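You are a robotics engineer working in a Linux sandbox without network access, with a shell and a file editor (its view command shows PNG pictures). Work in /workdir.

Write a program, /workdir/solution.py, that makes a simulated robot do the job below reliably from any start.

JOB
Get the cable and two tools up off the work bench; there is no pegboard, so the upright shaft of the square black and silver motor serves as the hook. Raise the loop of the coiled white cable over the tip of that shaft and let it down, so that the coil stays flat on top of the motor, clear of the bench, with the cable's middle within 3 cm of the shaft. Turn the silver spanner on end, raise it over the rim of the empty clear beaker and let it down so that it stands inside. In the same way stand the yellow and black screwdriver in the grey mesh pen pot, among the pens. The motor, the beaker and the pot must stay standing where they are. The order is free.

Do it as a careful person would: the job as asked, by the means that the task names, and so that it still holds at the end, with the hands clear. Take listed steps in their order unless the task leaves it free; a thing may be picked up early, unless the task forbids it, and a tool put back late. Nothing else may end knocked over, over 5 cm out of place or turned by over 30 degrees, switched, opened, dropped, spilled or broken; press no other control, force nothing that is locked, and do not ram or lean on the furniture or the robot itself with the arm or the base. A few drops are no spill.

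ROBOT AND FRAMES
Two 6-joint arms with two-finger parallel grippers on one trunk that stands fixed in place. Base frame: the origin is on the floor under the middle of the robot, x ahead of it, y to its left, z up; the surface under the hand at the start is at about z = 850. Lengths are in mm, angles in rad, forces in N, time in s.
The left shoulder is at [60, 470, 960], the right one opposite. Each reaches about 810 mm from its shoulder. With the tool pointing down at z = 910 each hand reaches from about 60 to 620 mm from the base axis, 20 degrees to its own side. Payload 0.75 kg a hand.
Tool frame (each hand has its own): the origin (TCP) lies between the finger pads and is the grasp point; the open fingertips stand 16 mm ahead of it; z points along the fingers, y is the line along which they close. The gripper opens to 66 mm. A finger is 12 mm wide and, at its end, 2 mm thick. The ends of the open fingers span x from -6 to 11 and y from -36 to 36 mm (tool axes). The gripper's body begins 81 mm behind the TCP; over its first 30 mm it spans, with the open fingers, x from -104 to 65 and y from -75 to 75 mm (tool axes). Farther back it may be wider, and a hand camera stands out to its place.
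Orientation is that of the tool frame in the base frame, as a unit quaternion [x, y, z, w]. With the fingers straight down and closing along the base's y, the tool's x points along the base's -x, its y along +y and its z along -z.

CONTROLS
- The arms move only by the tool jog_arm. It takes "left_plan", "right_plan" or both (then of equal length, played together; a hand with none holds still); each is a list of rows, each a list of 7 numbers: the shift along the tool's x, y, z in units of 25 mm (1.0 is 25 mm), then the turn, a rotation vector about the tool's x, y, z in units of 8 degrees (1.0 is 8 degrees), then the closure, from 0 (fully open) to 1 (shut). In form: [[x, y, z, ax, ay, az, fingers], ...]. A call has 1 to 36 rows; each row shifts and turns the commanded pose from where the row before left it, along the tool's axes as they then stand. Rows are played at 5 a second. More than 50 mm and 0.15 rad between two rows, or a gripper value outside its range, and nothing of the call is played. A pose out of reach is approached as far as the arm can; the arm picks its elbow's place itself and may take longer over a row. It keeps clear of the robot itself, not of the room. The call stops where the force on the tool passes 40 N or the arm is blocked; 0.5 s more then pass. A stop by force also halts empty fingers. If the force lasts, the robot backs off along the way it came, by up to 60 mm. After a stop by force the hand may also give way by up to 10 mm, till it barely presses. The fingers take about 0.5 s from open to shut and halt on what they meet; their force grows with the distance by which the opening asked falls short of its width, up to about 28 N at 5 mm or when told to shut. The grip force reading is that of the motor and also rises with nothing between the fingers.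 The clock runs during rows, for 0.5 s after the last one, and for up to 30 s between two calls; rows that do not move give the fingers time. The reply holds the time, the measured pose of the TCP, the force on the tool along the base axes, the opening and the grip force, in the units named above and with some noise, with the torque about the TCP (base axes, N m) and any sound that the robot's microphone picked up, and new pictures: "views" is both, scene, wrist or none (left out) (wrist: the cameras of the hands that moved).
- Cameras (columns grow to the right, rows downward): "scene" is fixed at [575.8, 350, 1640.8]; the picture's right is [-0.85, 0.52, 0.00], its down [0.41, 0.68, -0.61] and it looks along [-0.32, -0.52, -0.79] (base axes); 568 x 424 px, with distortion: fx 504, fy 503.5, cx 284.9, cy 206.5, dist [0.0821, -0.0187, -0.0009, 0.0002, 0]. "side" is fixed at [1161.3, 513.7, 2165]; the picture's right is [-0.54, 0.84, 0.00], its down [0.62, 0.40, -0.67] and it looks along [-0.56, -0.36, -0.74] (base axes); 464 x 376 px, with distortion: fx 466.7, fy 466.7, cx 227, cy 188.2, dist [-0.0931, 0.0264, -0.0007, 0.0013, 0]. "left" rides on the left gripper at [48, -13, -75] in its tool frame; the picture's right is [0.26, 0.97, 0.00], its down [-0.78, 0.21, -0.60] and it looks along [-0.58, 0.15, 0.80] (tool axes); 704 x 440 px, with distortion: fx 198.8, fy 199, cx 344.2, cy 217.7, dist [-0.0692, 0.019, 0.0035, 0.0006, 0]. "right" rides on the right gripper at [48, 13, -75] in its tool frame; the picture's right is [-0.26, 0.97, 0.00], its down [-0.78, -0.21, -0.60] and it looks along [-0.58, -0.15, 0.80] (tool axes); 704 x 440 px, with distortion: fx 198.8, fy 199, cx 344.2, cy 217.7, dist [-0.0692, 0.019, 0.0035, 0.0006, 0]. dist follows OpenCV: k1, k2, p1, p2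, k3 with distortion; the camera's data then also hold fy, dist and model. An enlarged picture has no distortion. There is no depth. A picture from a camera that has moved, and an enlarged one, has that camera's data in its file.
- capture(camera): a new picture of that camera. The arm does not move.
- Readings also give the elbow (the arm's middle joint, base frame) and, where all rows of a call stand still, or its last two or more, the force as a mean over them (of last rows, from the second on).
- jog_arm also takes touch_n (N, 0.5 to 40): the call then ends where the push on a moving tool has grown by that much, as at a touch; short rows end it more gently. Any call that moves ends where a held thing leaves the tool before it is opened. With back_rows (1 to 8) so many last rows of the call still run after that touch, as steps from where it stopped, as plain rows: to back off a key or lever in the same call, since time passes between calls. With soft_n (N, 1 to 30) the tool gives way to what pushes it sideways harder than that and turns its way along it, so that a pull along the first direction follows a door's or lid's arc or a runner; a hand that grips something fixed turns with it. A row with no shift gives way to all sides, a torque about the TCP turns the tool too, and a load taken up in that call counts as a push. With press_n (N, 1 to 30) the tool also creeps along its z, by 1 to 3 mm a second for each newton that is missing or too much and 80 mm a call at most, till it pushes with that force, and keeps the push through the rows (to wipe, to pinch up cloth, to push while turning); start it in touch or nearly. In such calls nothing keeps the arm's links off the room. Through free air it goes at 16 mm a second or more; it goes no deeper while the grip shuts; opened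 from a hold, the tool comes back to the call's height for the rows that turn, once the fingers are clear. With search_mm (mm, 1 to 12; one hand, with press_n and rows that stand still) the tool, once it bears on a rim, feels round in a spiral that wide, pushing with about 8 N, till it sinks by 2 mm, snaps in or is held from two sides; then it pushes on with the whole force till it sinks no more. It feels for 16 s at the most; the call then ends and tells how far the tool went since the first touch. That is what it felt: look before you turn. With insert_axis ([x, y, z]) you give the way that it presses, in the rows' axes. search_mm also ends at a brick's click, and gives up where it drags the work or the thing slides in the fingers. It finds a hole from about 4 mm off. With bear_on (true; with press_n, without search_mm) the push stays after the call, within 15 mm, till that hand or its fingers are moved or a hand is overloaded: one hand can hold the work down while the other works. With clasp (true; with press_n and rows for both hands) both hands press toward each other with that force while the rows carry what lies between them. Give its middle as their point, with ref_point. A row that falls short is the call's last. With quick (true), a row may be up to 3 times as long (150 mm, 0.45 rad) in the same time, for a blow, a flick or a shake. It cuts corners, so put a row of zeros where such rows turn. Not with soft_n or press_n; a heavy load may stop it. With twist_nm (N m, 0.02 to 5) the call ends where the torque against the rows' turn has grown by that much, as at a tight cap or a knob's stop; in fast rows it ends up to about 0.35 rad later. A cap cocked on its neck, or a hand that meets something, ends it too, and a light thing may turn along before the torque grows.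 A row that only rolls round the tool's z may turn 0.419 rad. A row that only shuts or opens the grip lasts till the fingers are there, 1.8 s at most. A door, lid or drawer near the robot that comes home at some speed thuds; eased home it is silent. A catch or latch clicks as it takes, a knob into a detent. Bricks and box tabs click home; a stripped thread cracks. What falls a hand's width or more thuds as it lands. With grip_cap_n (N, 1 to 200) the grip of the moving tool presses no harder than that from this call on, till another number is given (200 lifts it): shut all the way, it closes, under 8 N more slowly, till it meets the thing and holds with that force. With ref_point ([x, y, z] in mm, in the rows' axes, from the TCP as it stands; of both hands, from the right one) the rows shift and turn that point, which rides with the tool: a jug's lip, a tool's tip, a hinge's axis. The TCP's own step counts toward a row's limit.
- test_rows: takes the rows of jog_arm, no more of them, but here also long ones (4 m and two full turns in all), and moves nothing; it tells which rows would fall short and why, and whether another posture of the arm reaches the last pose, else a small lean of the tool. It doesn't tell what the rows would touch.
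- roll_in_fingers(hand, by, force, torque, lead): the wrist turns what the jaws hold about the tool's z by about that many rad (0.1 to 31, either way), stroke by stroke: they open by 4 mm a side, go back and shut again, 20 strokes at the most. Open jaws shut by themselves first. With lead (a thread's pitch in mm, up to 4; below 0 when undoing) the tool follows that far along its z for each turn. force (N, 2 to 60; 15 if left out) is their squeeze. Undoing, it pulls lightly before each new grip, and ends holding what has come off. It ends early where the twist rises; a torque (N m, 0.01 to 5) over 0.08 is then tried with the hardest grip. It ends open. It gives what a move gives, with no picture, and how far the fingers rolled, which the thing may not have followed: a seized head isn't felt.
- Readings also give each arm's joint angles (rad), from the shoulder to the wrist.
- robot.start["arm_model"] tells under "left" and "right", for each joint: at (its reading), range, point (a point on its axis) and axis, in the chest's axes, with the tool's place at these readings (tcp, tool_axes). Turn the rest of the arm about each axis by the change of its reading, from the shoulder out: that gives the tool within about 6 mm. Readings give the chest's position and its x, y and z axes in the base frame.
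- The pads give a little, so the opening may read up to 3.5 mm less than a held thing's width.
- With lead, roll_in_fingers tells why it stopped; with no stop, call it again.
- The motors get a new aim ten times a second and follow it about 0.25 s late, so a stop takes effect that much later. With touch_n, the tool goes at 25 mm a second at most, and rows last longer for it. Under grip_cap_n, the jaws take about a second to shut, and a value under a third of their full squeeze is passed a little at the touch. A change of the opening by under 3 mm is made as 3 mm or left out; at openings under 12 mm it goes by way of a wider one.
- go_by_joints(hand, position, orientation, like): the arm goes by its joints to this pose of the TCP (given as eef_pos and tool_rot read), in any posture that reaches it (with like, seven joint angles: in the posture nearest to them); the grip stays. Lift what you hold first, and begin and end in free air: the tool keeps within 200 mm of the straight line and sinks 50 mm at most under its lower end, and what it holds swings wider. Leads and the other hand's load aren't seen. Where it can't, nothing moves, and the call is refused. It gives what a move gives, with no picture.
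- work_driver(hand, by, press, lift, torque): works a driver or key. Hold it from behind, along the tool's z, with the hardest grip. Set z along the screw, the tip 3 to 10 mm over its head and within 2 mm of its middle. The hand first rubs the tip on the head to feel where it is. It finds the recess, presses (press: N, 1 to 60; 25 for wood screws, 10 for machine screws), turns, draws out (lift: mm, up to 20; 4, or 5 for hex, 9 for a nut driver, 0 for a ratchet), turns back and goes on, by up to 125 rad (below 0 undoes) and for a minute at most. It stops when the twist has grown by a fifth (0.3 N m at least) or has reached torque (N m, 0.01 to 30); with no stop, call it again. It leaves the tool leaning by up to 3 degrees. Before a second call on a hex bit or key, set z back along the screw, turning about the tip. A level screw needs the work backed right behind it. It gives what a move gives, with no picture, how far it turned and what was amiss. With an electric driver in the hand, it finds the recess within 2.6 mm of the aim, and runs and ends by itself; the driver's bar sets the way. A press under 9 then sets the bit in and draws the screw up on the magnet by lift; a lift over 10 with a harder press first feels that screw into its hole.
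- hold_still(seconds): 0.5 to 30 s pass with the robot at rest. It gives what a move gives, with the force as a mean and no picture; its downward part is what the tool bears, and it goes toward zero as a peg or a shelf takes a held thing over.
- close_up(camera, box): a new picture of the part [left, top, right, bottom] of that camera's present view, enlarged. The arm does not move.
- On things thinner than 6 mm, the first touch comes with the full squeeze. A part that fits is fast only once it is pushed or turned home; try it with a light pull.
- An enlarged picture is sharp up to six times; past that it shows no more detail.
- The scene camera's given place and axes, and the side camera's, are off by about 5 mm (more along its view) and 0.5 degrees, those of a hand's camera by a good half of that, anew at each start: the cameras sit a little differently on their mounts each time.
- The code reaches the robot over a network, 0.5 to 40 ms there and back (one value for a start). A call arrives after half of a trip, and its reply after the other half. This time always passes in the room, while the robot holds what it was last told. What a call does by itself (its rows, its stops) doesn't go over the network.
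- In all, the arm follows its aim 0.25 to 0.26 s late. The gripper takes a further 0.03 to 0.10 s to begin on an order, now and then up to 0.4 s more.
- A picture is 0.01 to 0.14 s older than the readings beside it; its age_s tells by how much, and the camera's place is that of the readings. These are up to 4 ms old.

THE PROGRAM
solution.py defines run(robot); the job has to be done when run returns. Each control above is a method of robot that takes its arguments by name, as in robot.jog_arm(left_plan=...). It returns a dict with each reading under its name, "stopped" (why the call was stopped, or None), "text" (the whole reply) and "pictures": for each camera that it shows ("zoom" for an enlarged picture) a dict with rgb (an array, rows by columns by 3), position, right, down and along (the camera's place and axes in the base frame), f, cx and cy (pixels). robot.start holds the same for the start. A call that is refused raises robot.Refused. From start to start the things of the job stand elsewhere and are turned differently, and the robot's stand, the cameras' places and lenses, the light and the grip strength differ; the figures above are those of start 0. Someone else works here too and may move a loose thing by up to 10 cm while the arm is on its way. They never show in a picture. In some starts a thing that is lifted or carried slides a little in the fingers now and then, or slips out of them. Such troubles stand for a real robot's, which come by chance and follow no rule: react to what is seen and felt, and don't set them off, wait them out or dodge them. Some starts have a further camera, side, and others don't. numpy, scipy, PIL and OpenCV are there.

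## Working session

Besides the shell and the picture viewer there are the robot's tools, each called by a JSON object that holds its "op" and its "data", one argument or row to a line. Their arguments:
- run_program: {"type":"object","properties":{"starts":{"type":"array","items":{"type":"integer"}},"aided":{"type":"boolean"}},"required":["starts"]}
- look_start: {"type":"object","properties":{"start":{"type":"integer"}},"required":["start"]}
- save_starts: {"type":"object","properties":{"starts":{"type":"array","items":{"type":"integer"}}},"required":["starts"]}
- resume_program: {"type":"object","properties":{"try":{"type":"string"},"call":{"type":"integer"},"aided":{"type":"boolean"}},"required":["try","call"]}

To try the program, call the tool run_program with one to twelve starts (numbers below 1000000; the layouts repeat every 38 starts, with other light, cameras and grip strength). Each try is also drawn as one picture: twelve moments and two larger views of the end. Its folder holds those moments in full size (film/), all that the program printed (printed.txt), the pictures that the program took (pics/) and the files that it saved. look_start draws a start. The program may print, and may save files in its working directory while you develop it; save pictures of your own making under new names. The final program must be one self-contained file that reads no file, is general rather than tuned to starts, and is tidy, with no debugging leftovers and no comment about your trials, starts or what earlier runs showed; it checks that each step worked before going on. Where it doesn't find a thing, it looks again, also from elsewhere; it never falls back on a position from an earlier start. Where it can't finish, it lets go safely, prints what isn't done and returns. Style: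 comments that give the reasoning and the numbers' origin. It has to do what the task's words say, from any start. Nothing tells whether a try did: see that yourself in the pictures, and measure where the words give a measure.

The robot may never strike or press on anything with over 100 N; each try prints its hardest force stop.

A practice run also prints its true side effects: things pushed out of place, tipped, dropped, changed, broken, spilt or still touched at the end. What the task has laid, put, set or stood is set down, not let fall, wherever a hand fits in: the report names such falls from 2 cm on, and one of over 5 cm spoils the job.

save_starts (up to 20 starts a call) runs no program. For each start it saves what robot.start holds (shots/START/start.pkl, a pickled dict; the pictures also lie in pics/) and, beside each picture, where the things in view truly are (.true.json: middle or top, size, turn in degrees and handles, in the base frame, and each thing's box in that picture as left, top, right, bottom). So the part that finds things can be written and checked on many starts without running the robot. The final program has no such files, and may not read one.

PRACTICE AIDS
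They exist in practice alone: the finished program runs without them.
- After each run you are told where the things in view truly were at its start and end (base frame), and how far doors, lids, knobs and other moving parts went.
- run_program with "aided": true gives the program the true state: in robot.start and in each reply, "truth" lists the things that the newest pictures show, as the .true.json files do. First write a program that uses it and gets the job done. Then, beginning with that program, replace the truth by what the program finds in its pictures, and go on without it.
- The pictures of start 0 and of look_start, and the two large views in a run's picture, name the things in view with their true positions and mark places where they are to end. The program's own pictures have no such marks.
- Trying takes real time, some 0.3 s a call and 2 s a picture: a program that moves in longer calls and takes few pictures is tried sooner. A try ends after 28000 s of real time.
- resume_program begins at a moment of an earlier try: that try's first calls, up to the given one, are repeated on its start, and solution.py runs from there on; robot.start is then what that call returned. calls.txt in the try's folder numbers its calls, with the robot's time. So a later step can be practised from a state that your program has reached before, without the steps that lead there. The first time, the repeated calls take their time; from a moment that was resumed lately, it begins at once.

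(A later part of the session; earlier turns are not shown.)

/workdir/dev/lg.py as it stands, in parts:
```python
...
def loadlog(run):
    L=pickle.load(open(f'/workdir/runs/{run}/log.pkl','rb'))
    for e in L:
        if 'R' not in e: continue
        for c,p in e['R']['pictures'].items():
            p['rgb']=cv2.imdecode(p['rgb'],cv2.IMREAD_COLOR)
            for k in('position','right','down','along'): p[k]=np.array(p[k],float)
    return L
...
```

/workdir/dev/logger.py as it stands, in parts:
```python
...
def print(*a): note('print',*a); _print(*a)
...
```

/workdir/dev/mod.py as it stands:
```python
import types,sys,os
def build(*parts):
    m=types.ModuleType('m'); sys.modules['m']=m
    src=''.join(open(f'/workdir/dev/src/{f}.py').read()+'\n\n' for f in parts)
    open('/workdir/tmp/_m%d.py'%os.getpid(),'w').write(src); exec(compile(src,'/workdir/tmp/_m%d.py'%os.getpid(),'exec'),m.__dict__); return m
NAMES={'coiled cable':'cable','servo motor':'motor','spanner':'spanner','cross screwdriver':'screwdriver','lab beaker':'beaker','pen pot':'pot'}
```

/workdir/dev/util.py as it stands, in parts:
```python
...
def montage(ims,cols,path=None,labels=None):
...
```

View /workdir/tmp/a.png

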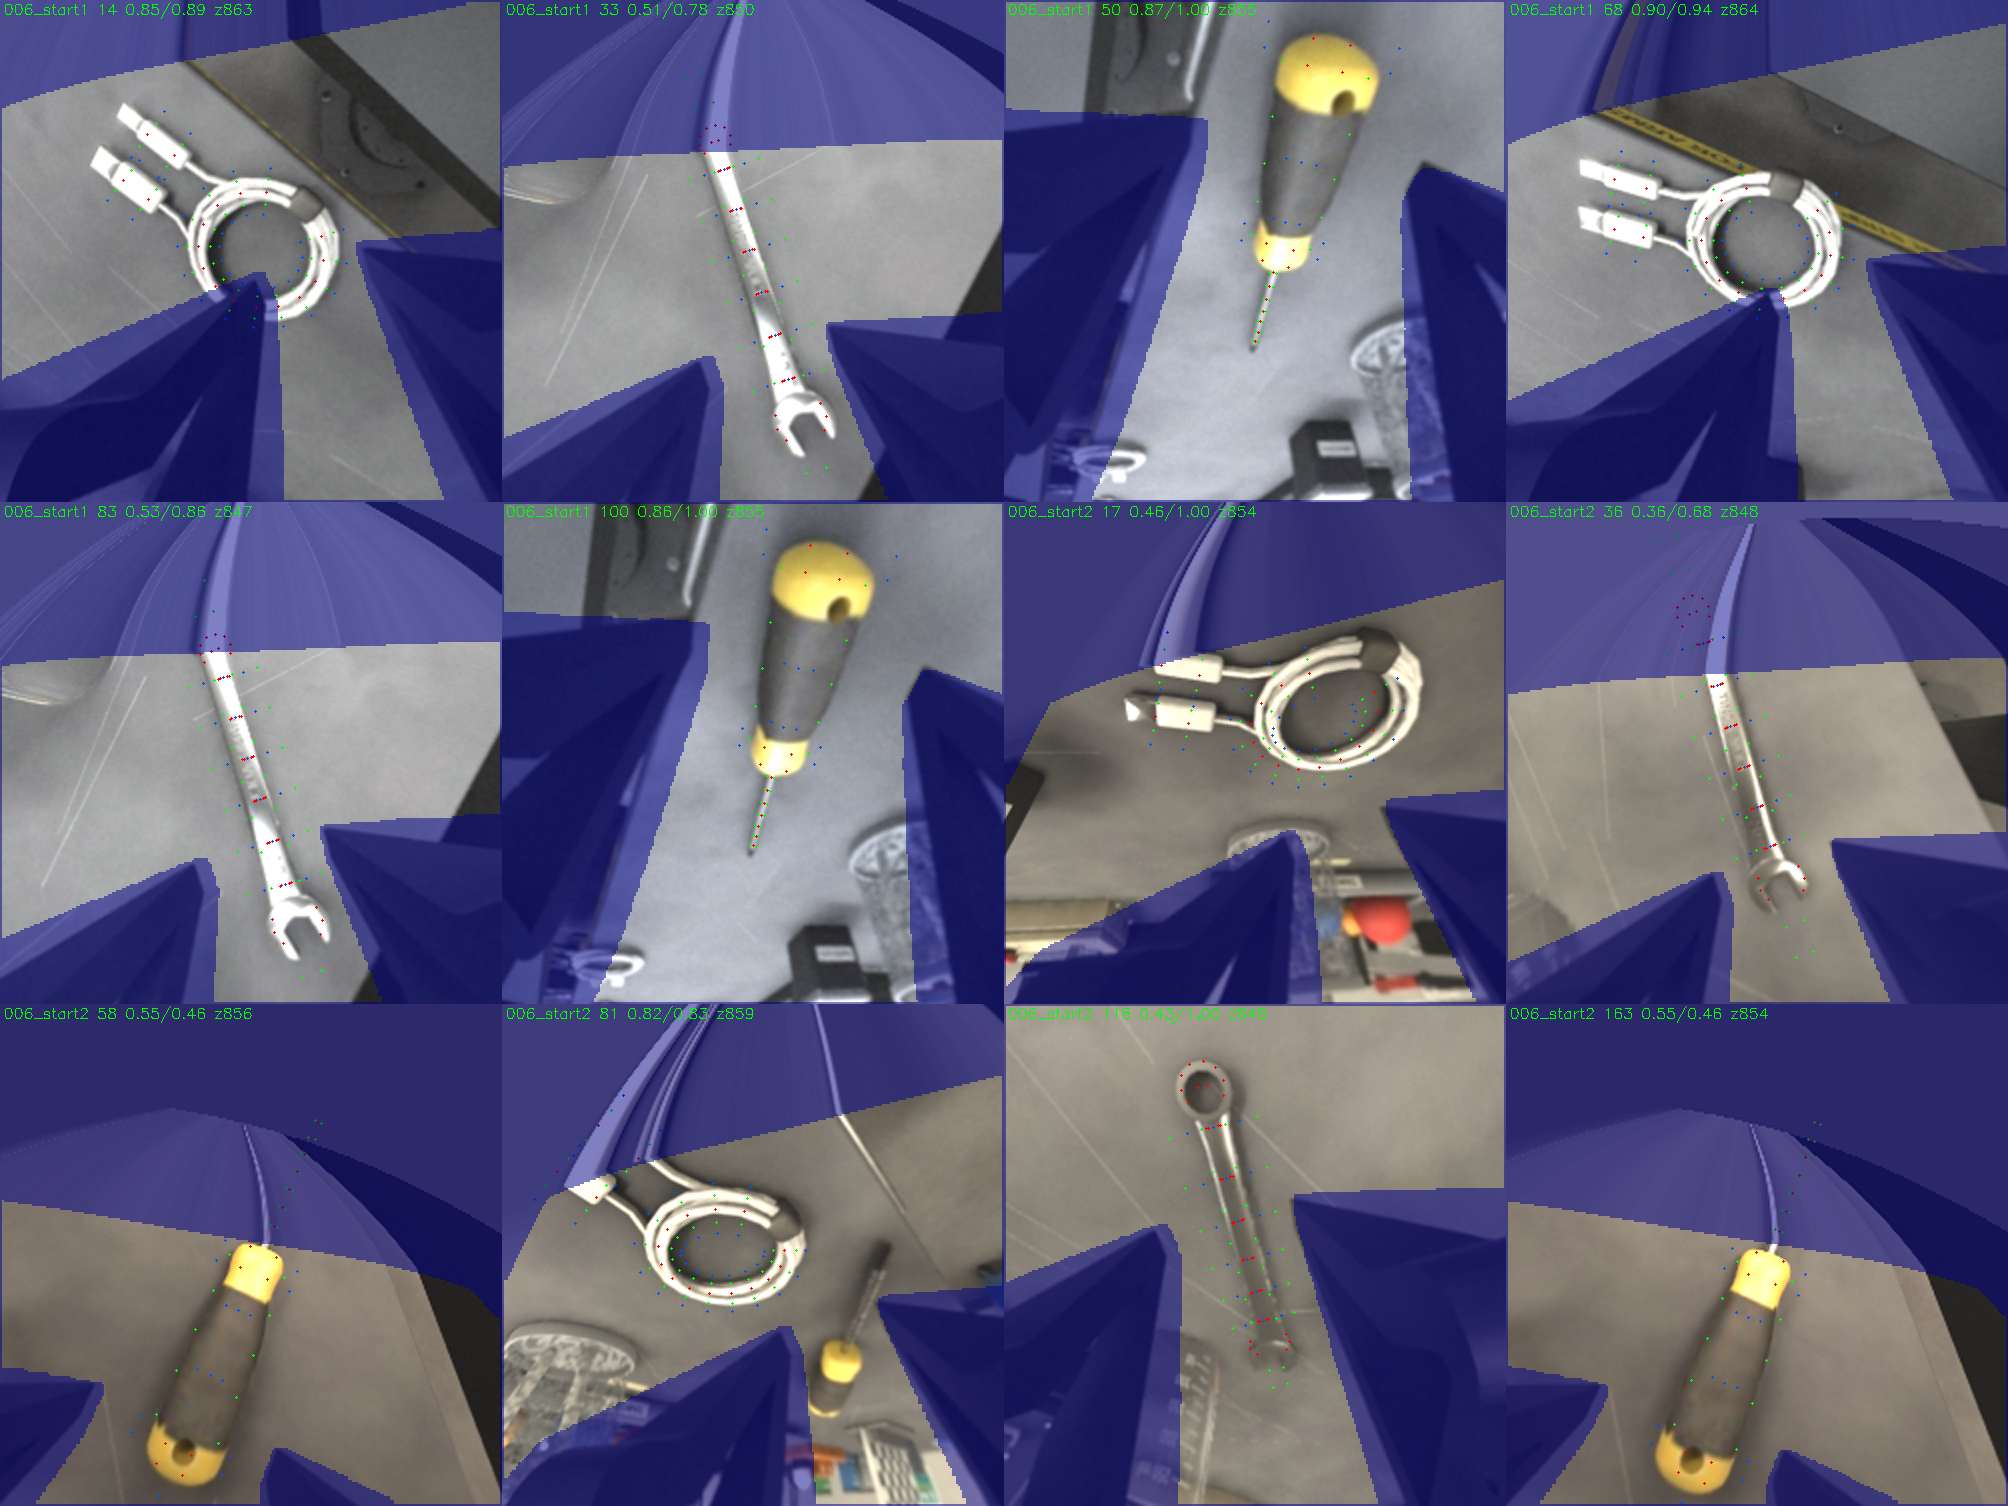

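```bash
cd /workdir/dev; python - <<'E'
from lg import *
L=loadlog('006_start2')
ims=[];lab=[]
for e in L:
    if e['name']=='close_up' and e['n'] in (90,91,98,99,126,127,143,144,151,106):
        ims.append(e['R']['pictures']['zoom']['rgb']); lab.append(e['n'])
print([i.shape for i in ims])
montage(ims,4,'../tmp/a.png',lab)
E
```

```text
[(421, 568, 3), (380, 464, 3), (421, 568, 3), (380, 464, 3), (421, 568, 3), (421, 568, 3), (380, 464, 3), (421, 568, 3), (380, 464, 3), (421, 568, 3)]
```

View /workdir/tmp/a.png

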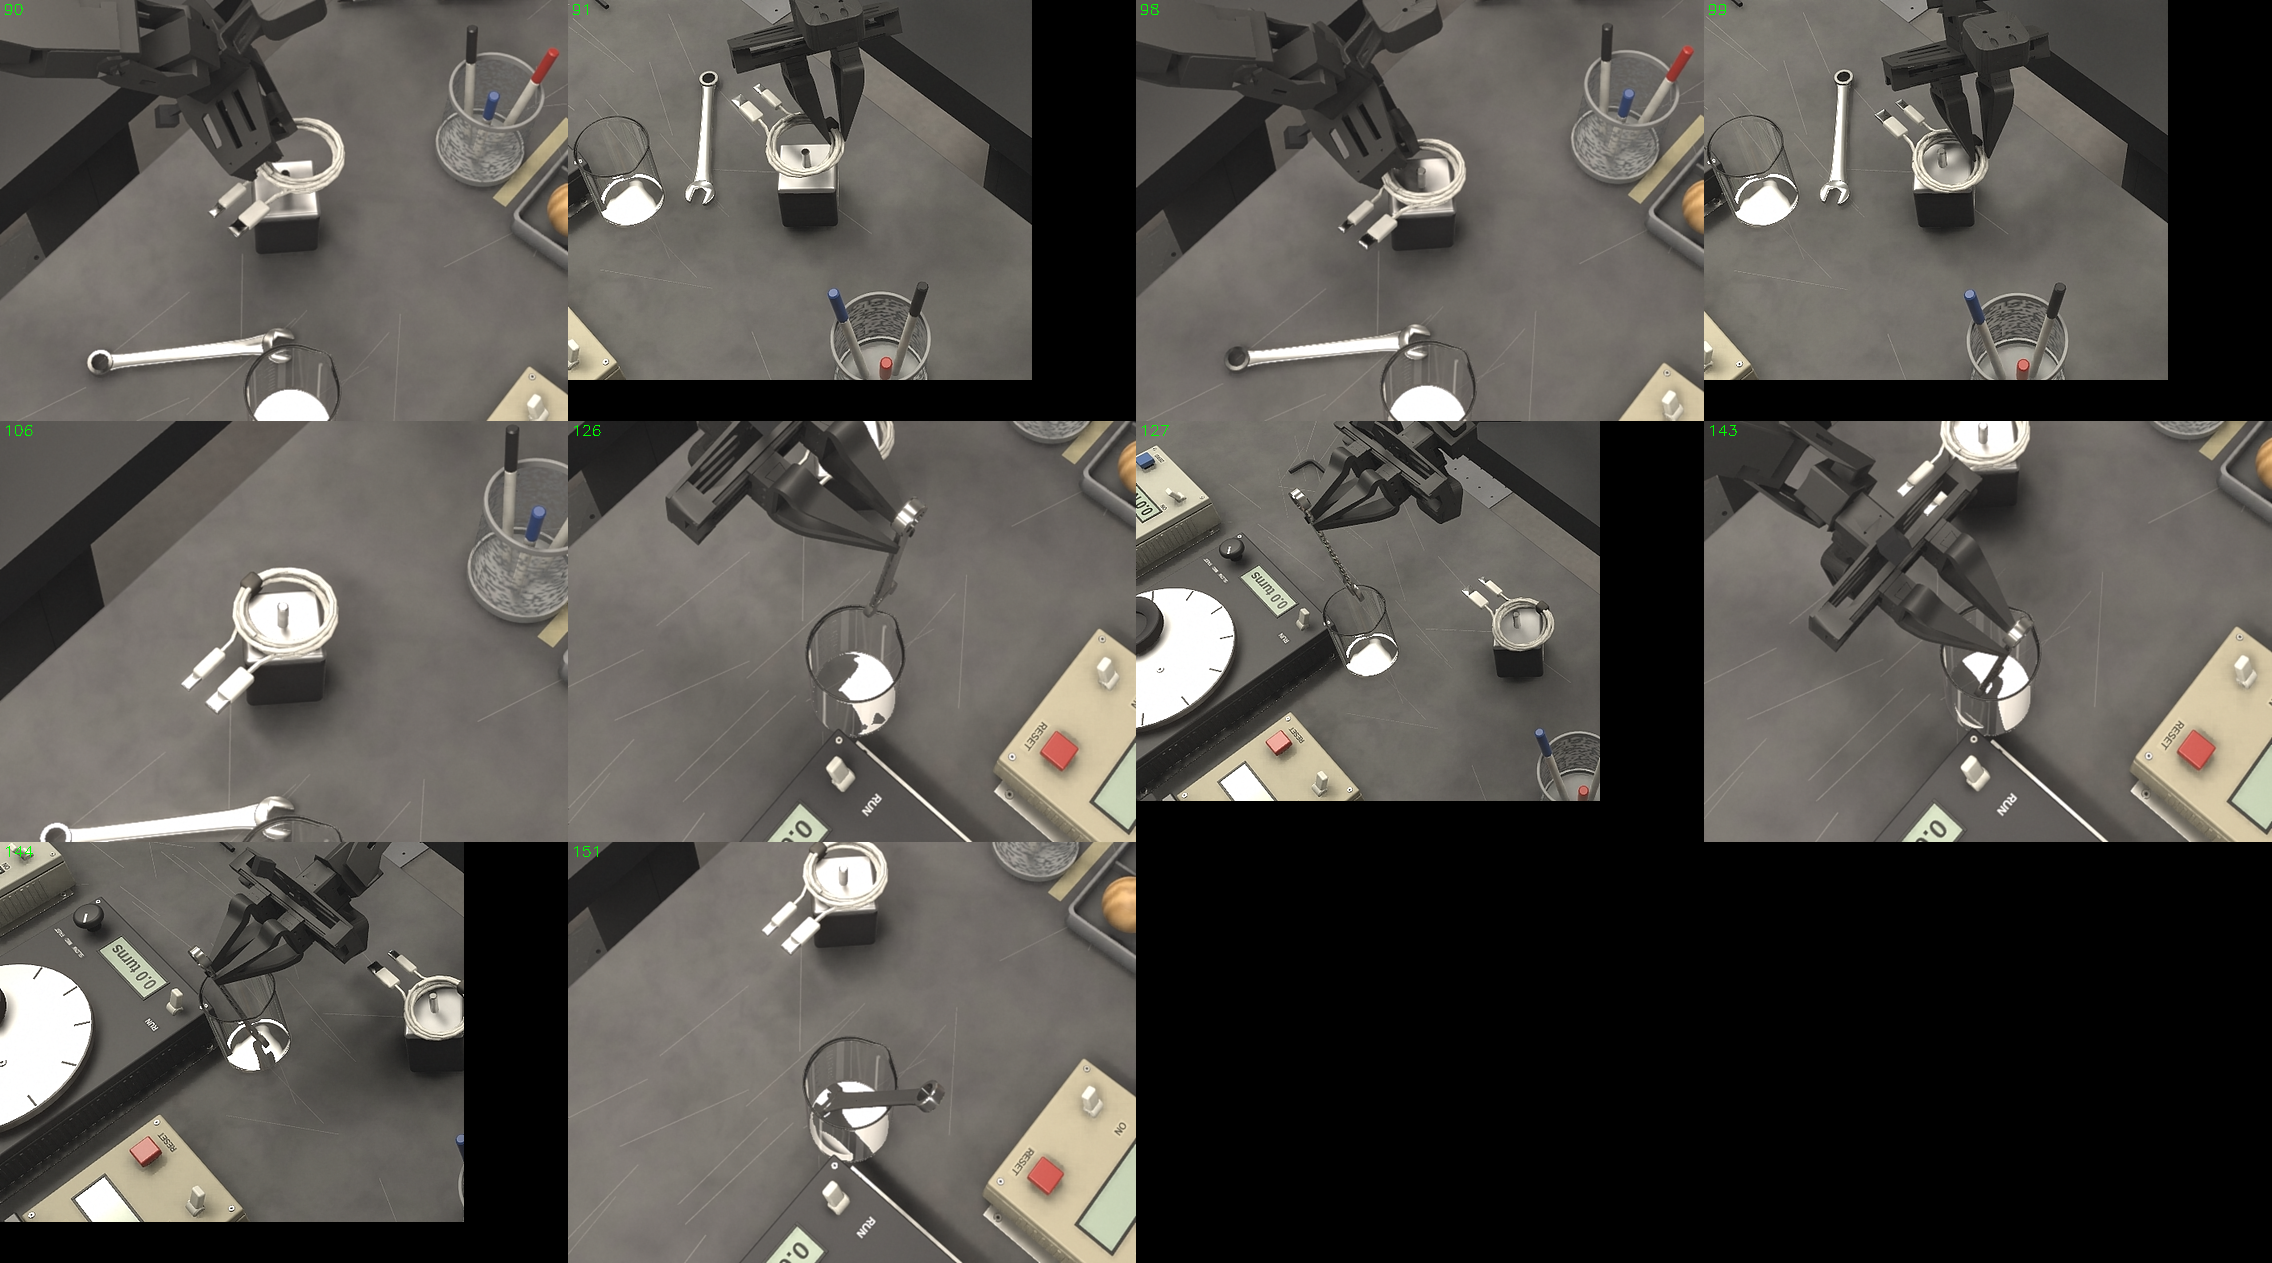

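```bash
cd /workdir/dev; python - <<'E'
from lg import *
def diff(a,b):
    la,lb=[cv2.GaussianBlur(np.log(x.astype(np.float32)+12),(0,0),0.8) for x in(a,b)]
    d=la-lb; d-=np.median(d.reshape(-1,3),0)
    d-=(cv2.medianBlur(np.clip(128+200*d,0,255).astype(np.uint8),41)-128.)/200
    return np.clip(128+600*d,0,255).astype(np.uint8)
ims=[];lab=[]
for r,name in(('005_start14','spanner'),('005_start7','screwdriver')):
    L=loadlog(r)
    for cam in('scene','side'):
        Z=[e for e in L if e['name']=='close_up' and e['kw']['camera']==cam and e['tag'].startswith(name)]
        b=Z[0]
        for e in Z[1:]:
            if e['kw']['box']==b['kw']['box'] and e['tag'].split()[1] in('above','mid'):
                a=e['R']['pictures']['zoom']['rgb']; ims+=[a,diff(a,b['R']['pictures']['zoom']['rgb'])]; lab+=[r+e['tag'],'']
montage([cv2.resize(i,None,fx=.85,fy=.85,interpolation=cv2.INTER_AREA) for i in ims],4,'../tmp/a.png',lab)
E
```

```text
(no output)
```

View /workdir/tmp/a.png

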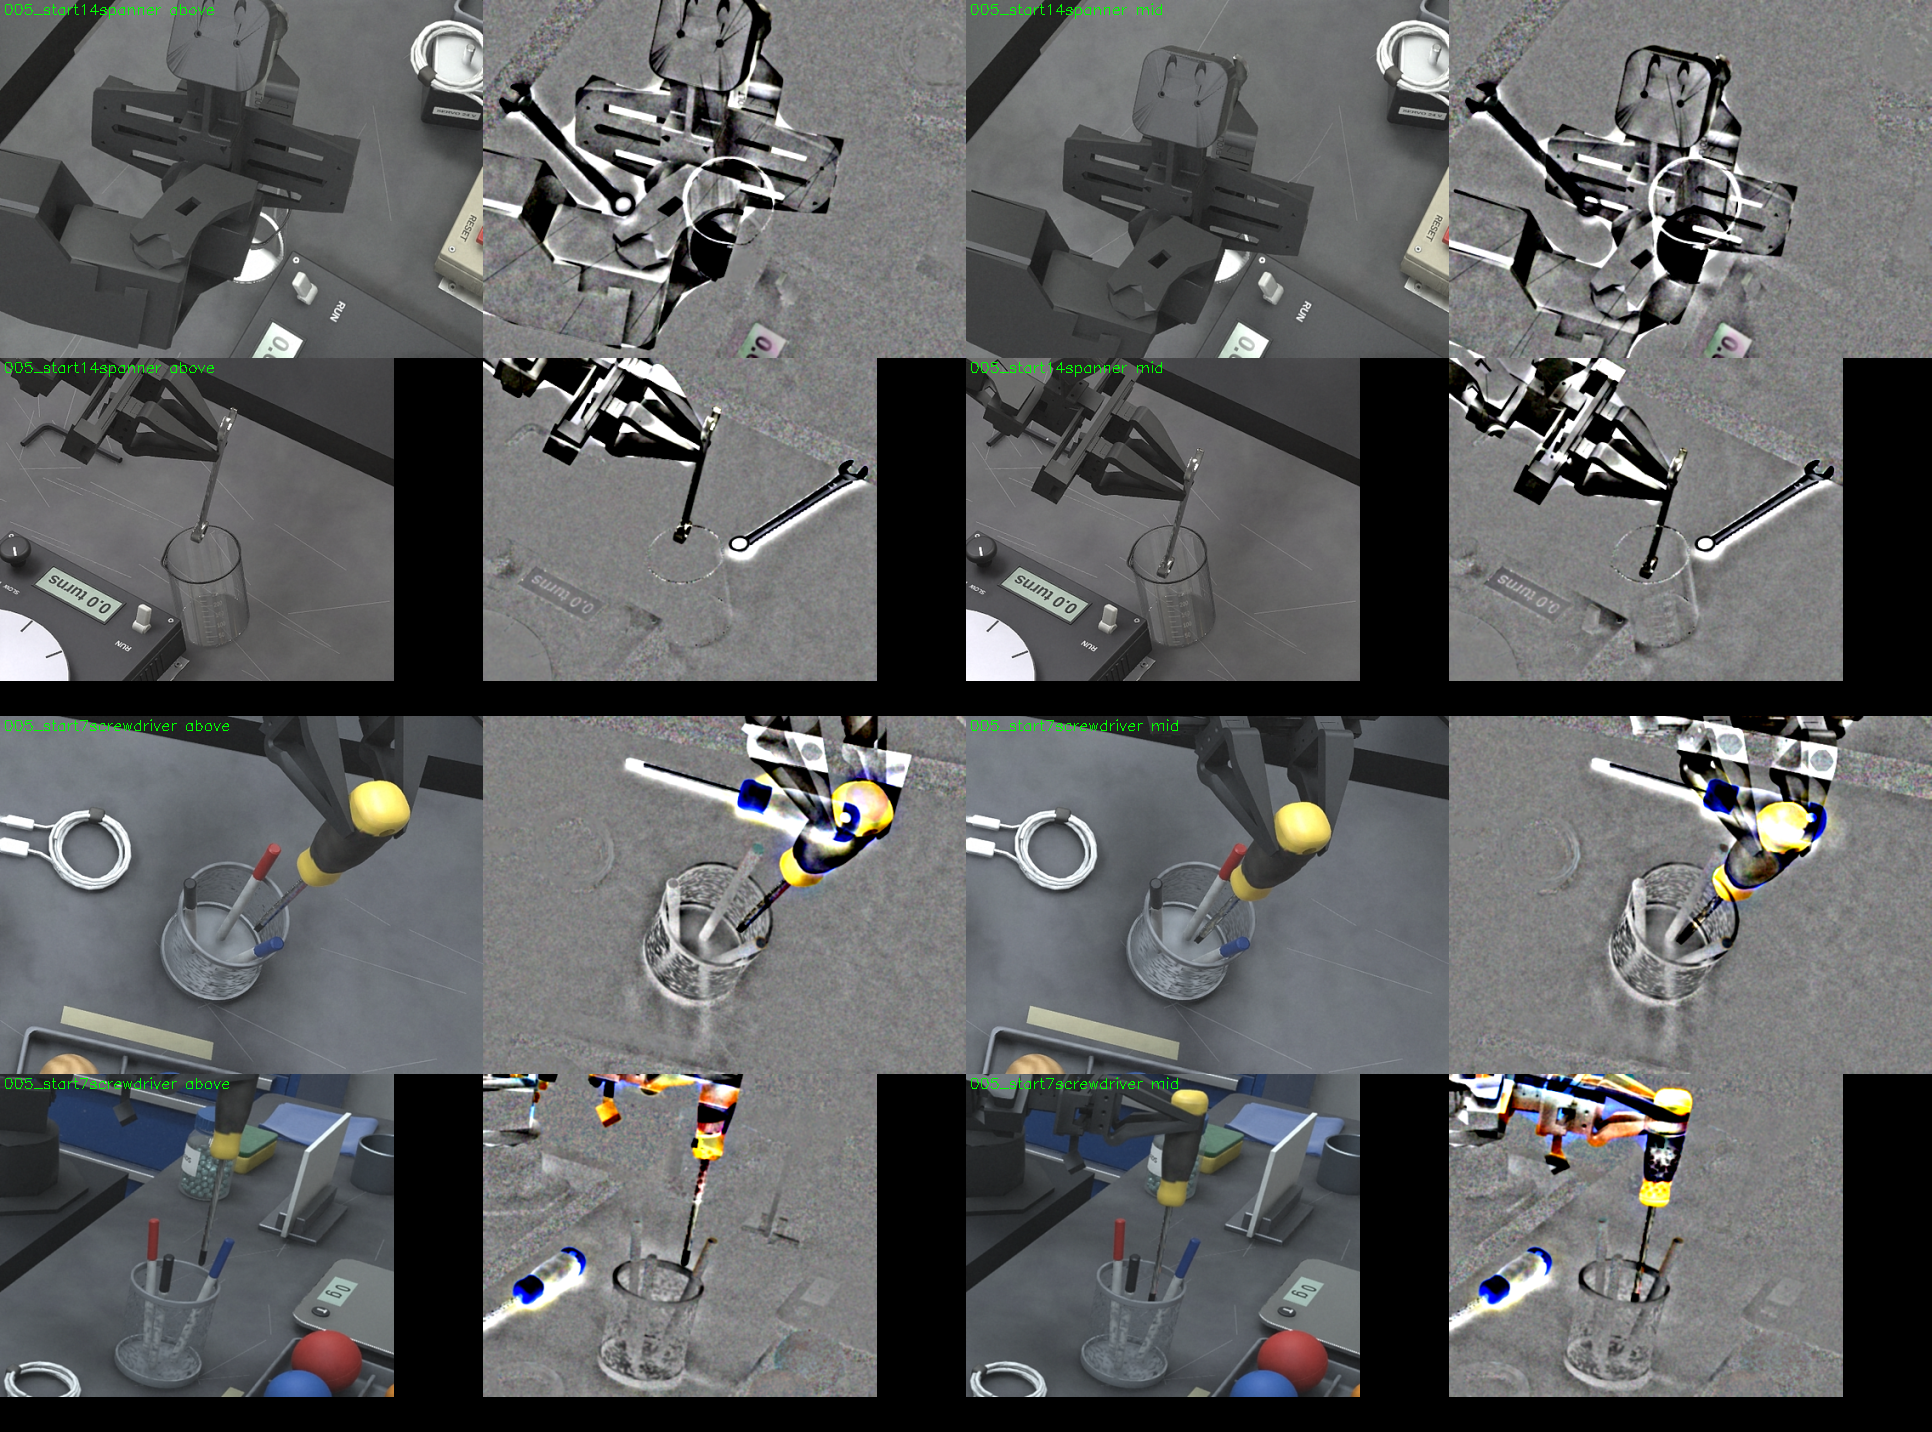

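{"op": "save_starts", "data": {
  "starts": [1000,2001,3002,4003,5004,6005,70006,80007,900008,500009]
}}

```text
shots/1000: start.pkl, pics/000_scene.true.json, pics/000_right.true.json, pics/000_left.true.json, pics/000_side.true.json
shots/2001: start.pkl, pics/000_scene.true.json, pics/000_right.true.json, pics/000_left.true.json, pics/000_side.true.json
shots/3002: start.pkl, pics/000_scene.true.json, pics/000_right.true.json, pics/000_left.true.json, pics/000_side.true.json
shots/4003: start.pkl, pics/000_scene.true.json, pics/000_right.true.json, pics/000_left.true.json, pics/000_side.true.json
shots/5004: start.pkl, pics/000_scene.true.json, pics/000_right.true.json, pics/000_left.true.json, pics/000_side.true.json
shots/6005: start.pkl, pics/000_scene.true.json, pics/000_right.true.json, pics/000_left.true.json, pics/000_side.true.json
shots/70006: start.pkl, pics/000_scene.true.json, pics/000_right.true.json, pics/000_left.true.json, pics/000_side.true.json
shots/80007: start.pkl, pics/000_scene.true.json, pics/000_right.true.json, pics/000_left.true.json, pics/000_side.true.json
shots/900008: start.pkl, pics/000_scene.true.json, pics/000_right.true.json, pics/000_left.true.json, pics/000_side.true.json
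shots/500009: start.pkl, pics/000_scene.true.json, pics/000_right.true.json, pics/000_left.true.json, pics/000_side.true.json
```

```bash
cd /workdir/dev; python - <<'E'
from lg import *
rows=[]
for r in('006_start1','006_start2','005_start7','005_start14'):
    for e in loadlog(r):
        if e['name']=='jog_arm':
            s='left' if 'left_plan' in e['kw'] else 'right'; R=e['R']
            rows.append((R[s+'_joint angles'][3],np.linalg.norm(R[s+'_contact_force'])))
rows=np.array(rows)
for a,b in zip([.4,.5,.6,.7,.8,.9,1,1.2,1.5,2],[.5,.6,.7,.8,.9,1,1.2,1.5,2,3]):
    m=(rows[:,0]>=a)&(rows[:,0]<b)
    if m.any(): print(a,b,m.sum(),rows[m,1].max().round(),np.median(rows[m,1]).round())
E
python lg.py 006_start2 88 152 l q | grep -v "  # locate.*False" | cut -c1-130 | head -60
```

```text
0.4 0.5 1 31.0 31.0
0.5 0.6 6 38.0 32.0
0.6 0.7 14 36.0 28.0
0.7 0.8 11 29.0 20.0
0.8 0.9 22 33.0 20.0
0.9 1 11 30.0 12.0
1 1.2 10 21.0 15.0
1.2 1.5 18 20.0 10.0
1.5 2 234 19.0 9.0
2 3 95 16.0 6.0
     # locate motor scene True 0.57 1.00 <410 -27 850 az46 el0>  TRUE [410 -33 897] -134
     # locate motor side True 0.78 1.00 <406 -33 850 az41 el0>  TRUE [410 -33 897] -134
     # sight cable 1.15 1.94 2 <422 -24 976 az-105 el0> <431 -24 982 az-92 el-5> <424 -33 850 az46 el0>  TRUE [416 -44 970] -93
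     # lowered cable 14.11 <382 -20 929 az-109 el-34> <380 -21 944 az-108 el-35>  TRUE [406 -46 932] -91
     # locate motor scene True 0.62 0.94 <408 -21 850 az45 el0>  TRUE [410 -33 897] -134
     # locate motor side True 0.67 0.97 <406 -32 850 az43 el0>  TRUE [410 -33 897] -134
     # sight cable 1.41 1.89 2 <411 -18 926 az-90 el0> <410 -17 926 az-90 el3> <414 -22 850 az45 el0>  TRUE [406 -46 932] -91
     # in place cable scene 0.70 True <405 -18 926 az-89 el0> [407.8 -21.2 850. ]  TRUE [407 -46 927] -91
     # locate pot scene True 0.66 1.00 <492 163 850 az51 el0>  TRUE [494 149 899] 110
     # locate pot side True 0.56 1.00 <490 148 850 az49 el0>  TRUE [494 149 899] 110
     # locate screwdriver scene True 0.87 1.00 <347 297 865 az-126 el0>  TRUE [348 276 865] -131
     # locate screwdriver side True 0.89 1.00 <350 282 865 az-130 el0>  TRUE [348 276 865] -131
     # locate spanner scene True 0.73 1.00 <430 -169 854 az-133 el0>  TRUE [ 432 -176  854] 48
     # locate spanner side True 0.78 1.00 <426 -183 854 az-132 el0>  TRUE [ 432 -176  854] 48
     # locate beaker scene True 0.70 1.00 <535 -161 850 az0 el0>  TRUE [ 534 -166  897] -95
     # locate beaker side True 0.64 1.00 <530 -170 850 az0 el0>  TRUE [ 534 -166  897] -95
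     # locate pot scene True 0.66 1.00 <492 163 850 az51 el0>  TRUE [494 149 899] 110
     # locate pot side True 0.58 1.00 <490 148 850 az53 el0>  TRUE [494 149 899] 110
     # locate screwdriver scene True 0.87 1.00 <348 296 865 az-126 el0>  TRUE [348 276 865] -131
     # locate screwdriver side True 0.90 1.00 <350 282 865 az-130 el0>  TRUE [348 276 865] -131
     # locate spanner scene True 0.75 1.00 <430 -169 854 az-133 el0>  TRUE [ 432 -176  854] 48
     # locate spanner side True 0.79 1.00 <426 -183 854 az-132 el0>  TRUE [ 432 -176  854] 48
     # locate beaker scene True 0.65 1.00 <534 -160 850 az0 el0>  TRUE [ 534 -166  897] -95
     # locate beaker side True 0.63 1.00 <530 -170 850 az0 el0>  TRUE [ 534 -166  897] -95
     # lookout spanner True <437 -173 854 az-133 el0> [[0.55 <426 -170 854 az-130 el0>] [0.43 <409 -183 854 az47 el0>] [0.40 <434 
     # hover spanner 0.43 1.00 <426 -170 854 az-130 el0> <428 -174 848 az-131 el0>  TRUE [ 432 -176  854] 48
     # down spanner 8.80 <403 -204 860 az-131 el0> <402 -203 869 az-131 el0>  TRUE [ 432 -176  854] 48
     # shut spanner 12.00 <402 -203 868 az-131 el0>  TRUE [ 431 -175  854] 47
     # locate beaker scene True 0.68 1.00 <535 -161 850 az0 el0>  TRUE [ 534 -166  897] -95
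     # locate beaker side True 0.72 1.00 <530 -168 850 az0 el0>  TRUE [ 534 -166  897] -95
     # sight spanner 0.52 1.62 2 <541 -163 1069 az2 el78> <545 -145 1084 az-22 el80> <533 -163 850 az0 el0>  TRUE [ 543 -147 1076]
     # locate beaker scene True 0.69 1.00 <535 -162 850 az0 el0>  TRUE [ 534 -166  897] -95
     # locate beaker side True 0.74 1.00 <530 -169 850 az0 el0>  TRUE [ 534 -166  897] -95
     # sight spanner 0.61 1.58 2 <540 -177 1063 az1 el77> <537 -170 1062 az12 el75> <531 -179 850 az0 el0>  TRUE [ 539 -166 1054] 
     # lowered spanner 9.91 <538 -188 965 az5 el75> <539 -186 975 az6 el76>  TRUE [ 543 -166  940] 179
     # locate beaker scene True 0.48 0.82 <535 -161 850 az0 el0>  TRUE [ 534 -166  897] -95
     # locate beaker side True 0.57 0.78 <530 -167 850 az0 el0>  TRUE [ 534 -166  897] -95
     # sight spanner 0.99 2.00 2 <544 -185 938 az0 el78> <567 -190 938 az-28 el80> <533 -186 850 az0 el0>  TRUE [ 543 -166  940] 1
     # in place cable scene 0.70 True <405 -18 926 az-89 el0> [407.8 -21.2 850. ]  TRUE [407 -46 927] -91
     # in place spanner scene 0.78 True <536 -156 934 az-51 el71> [ 534.8 -161.2  850. ]  TRUE [ 552 -163  929] -167
```

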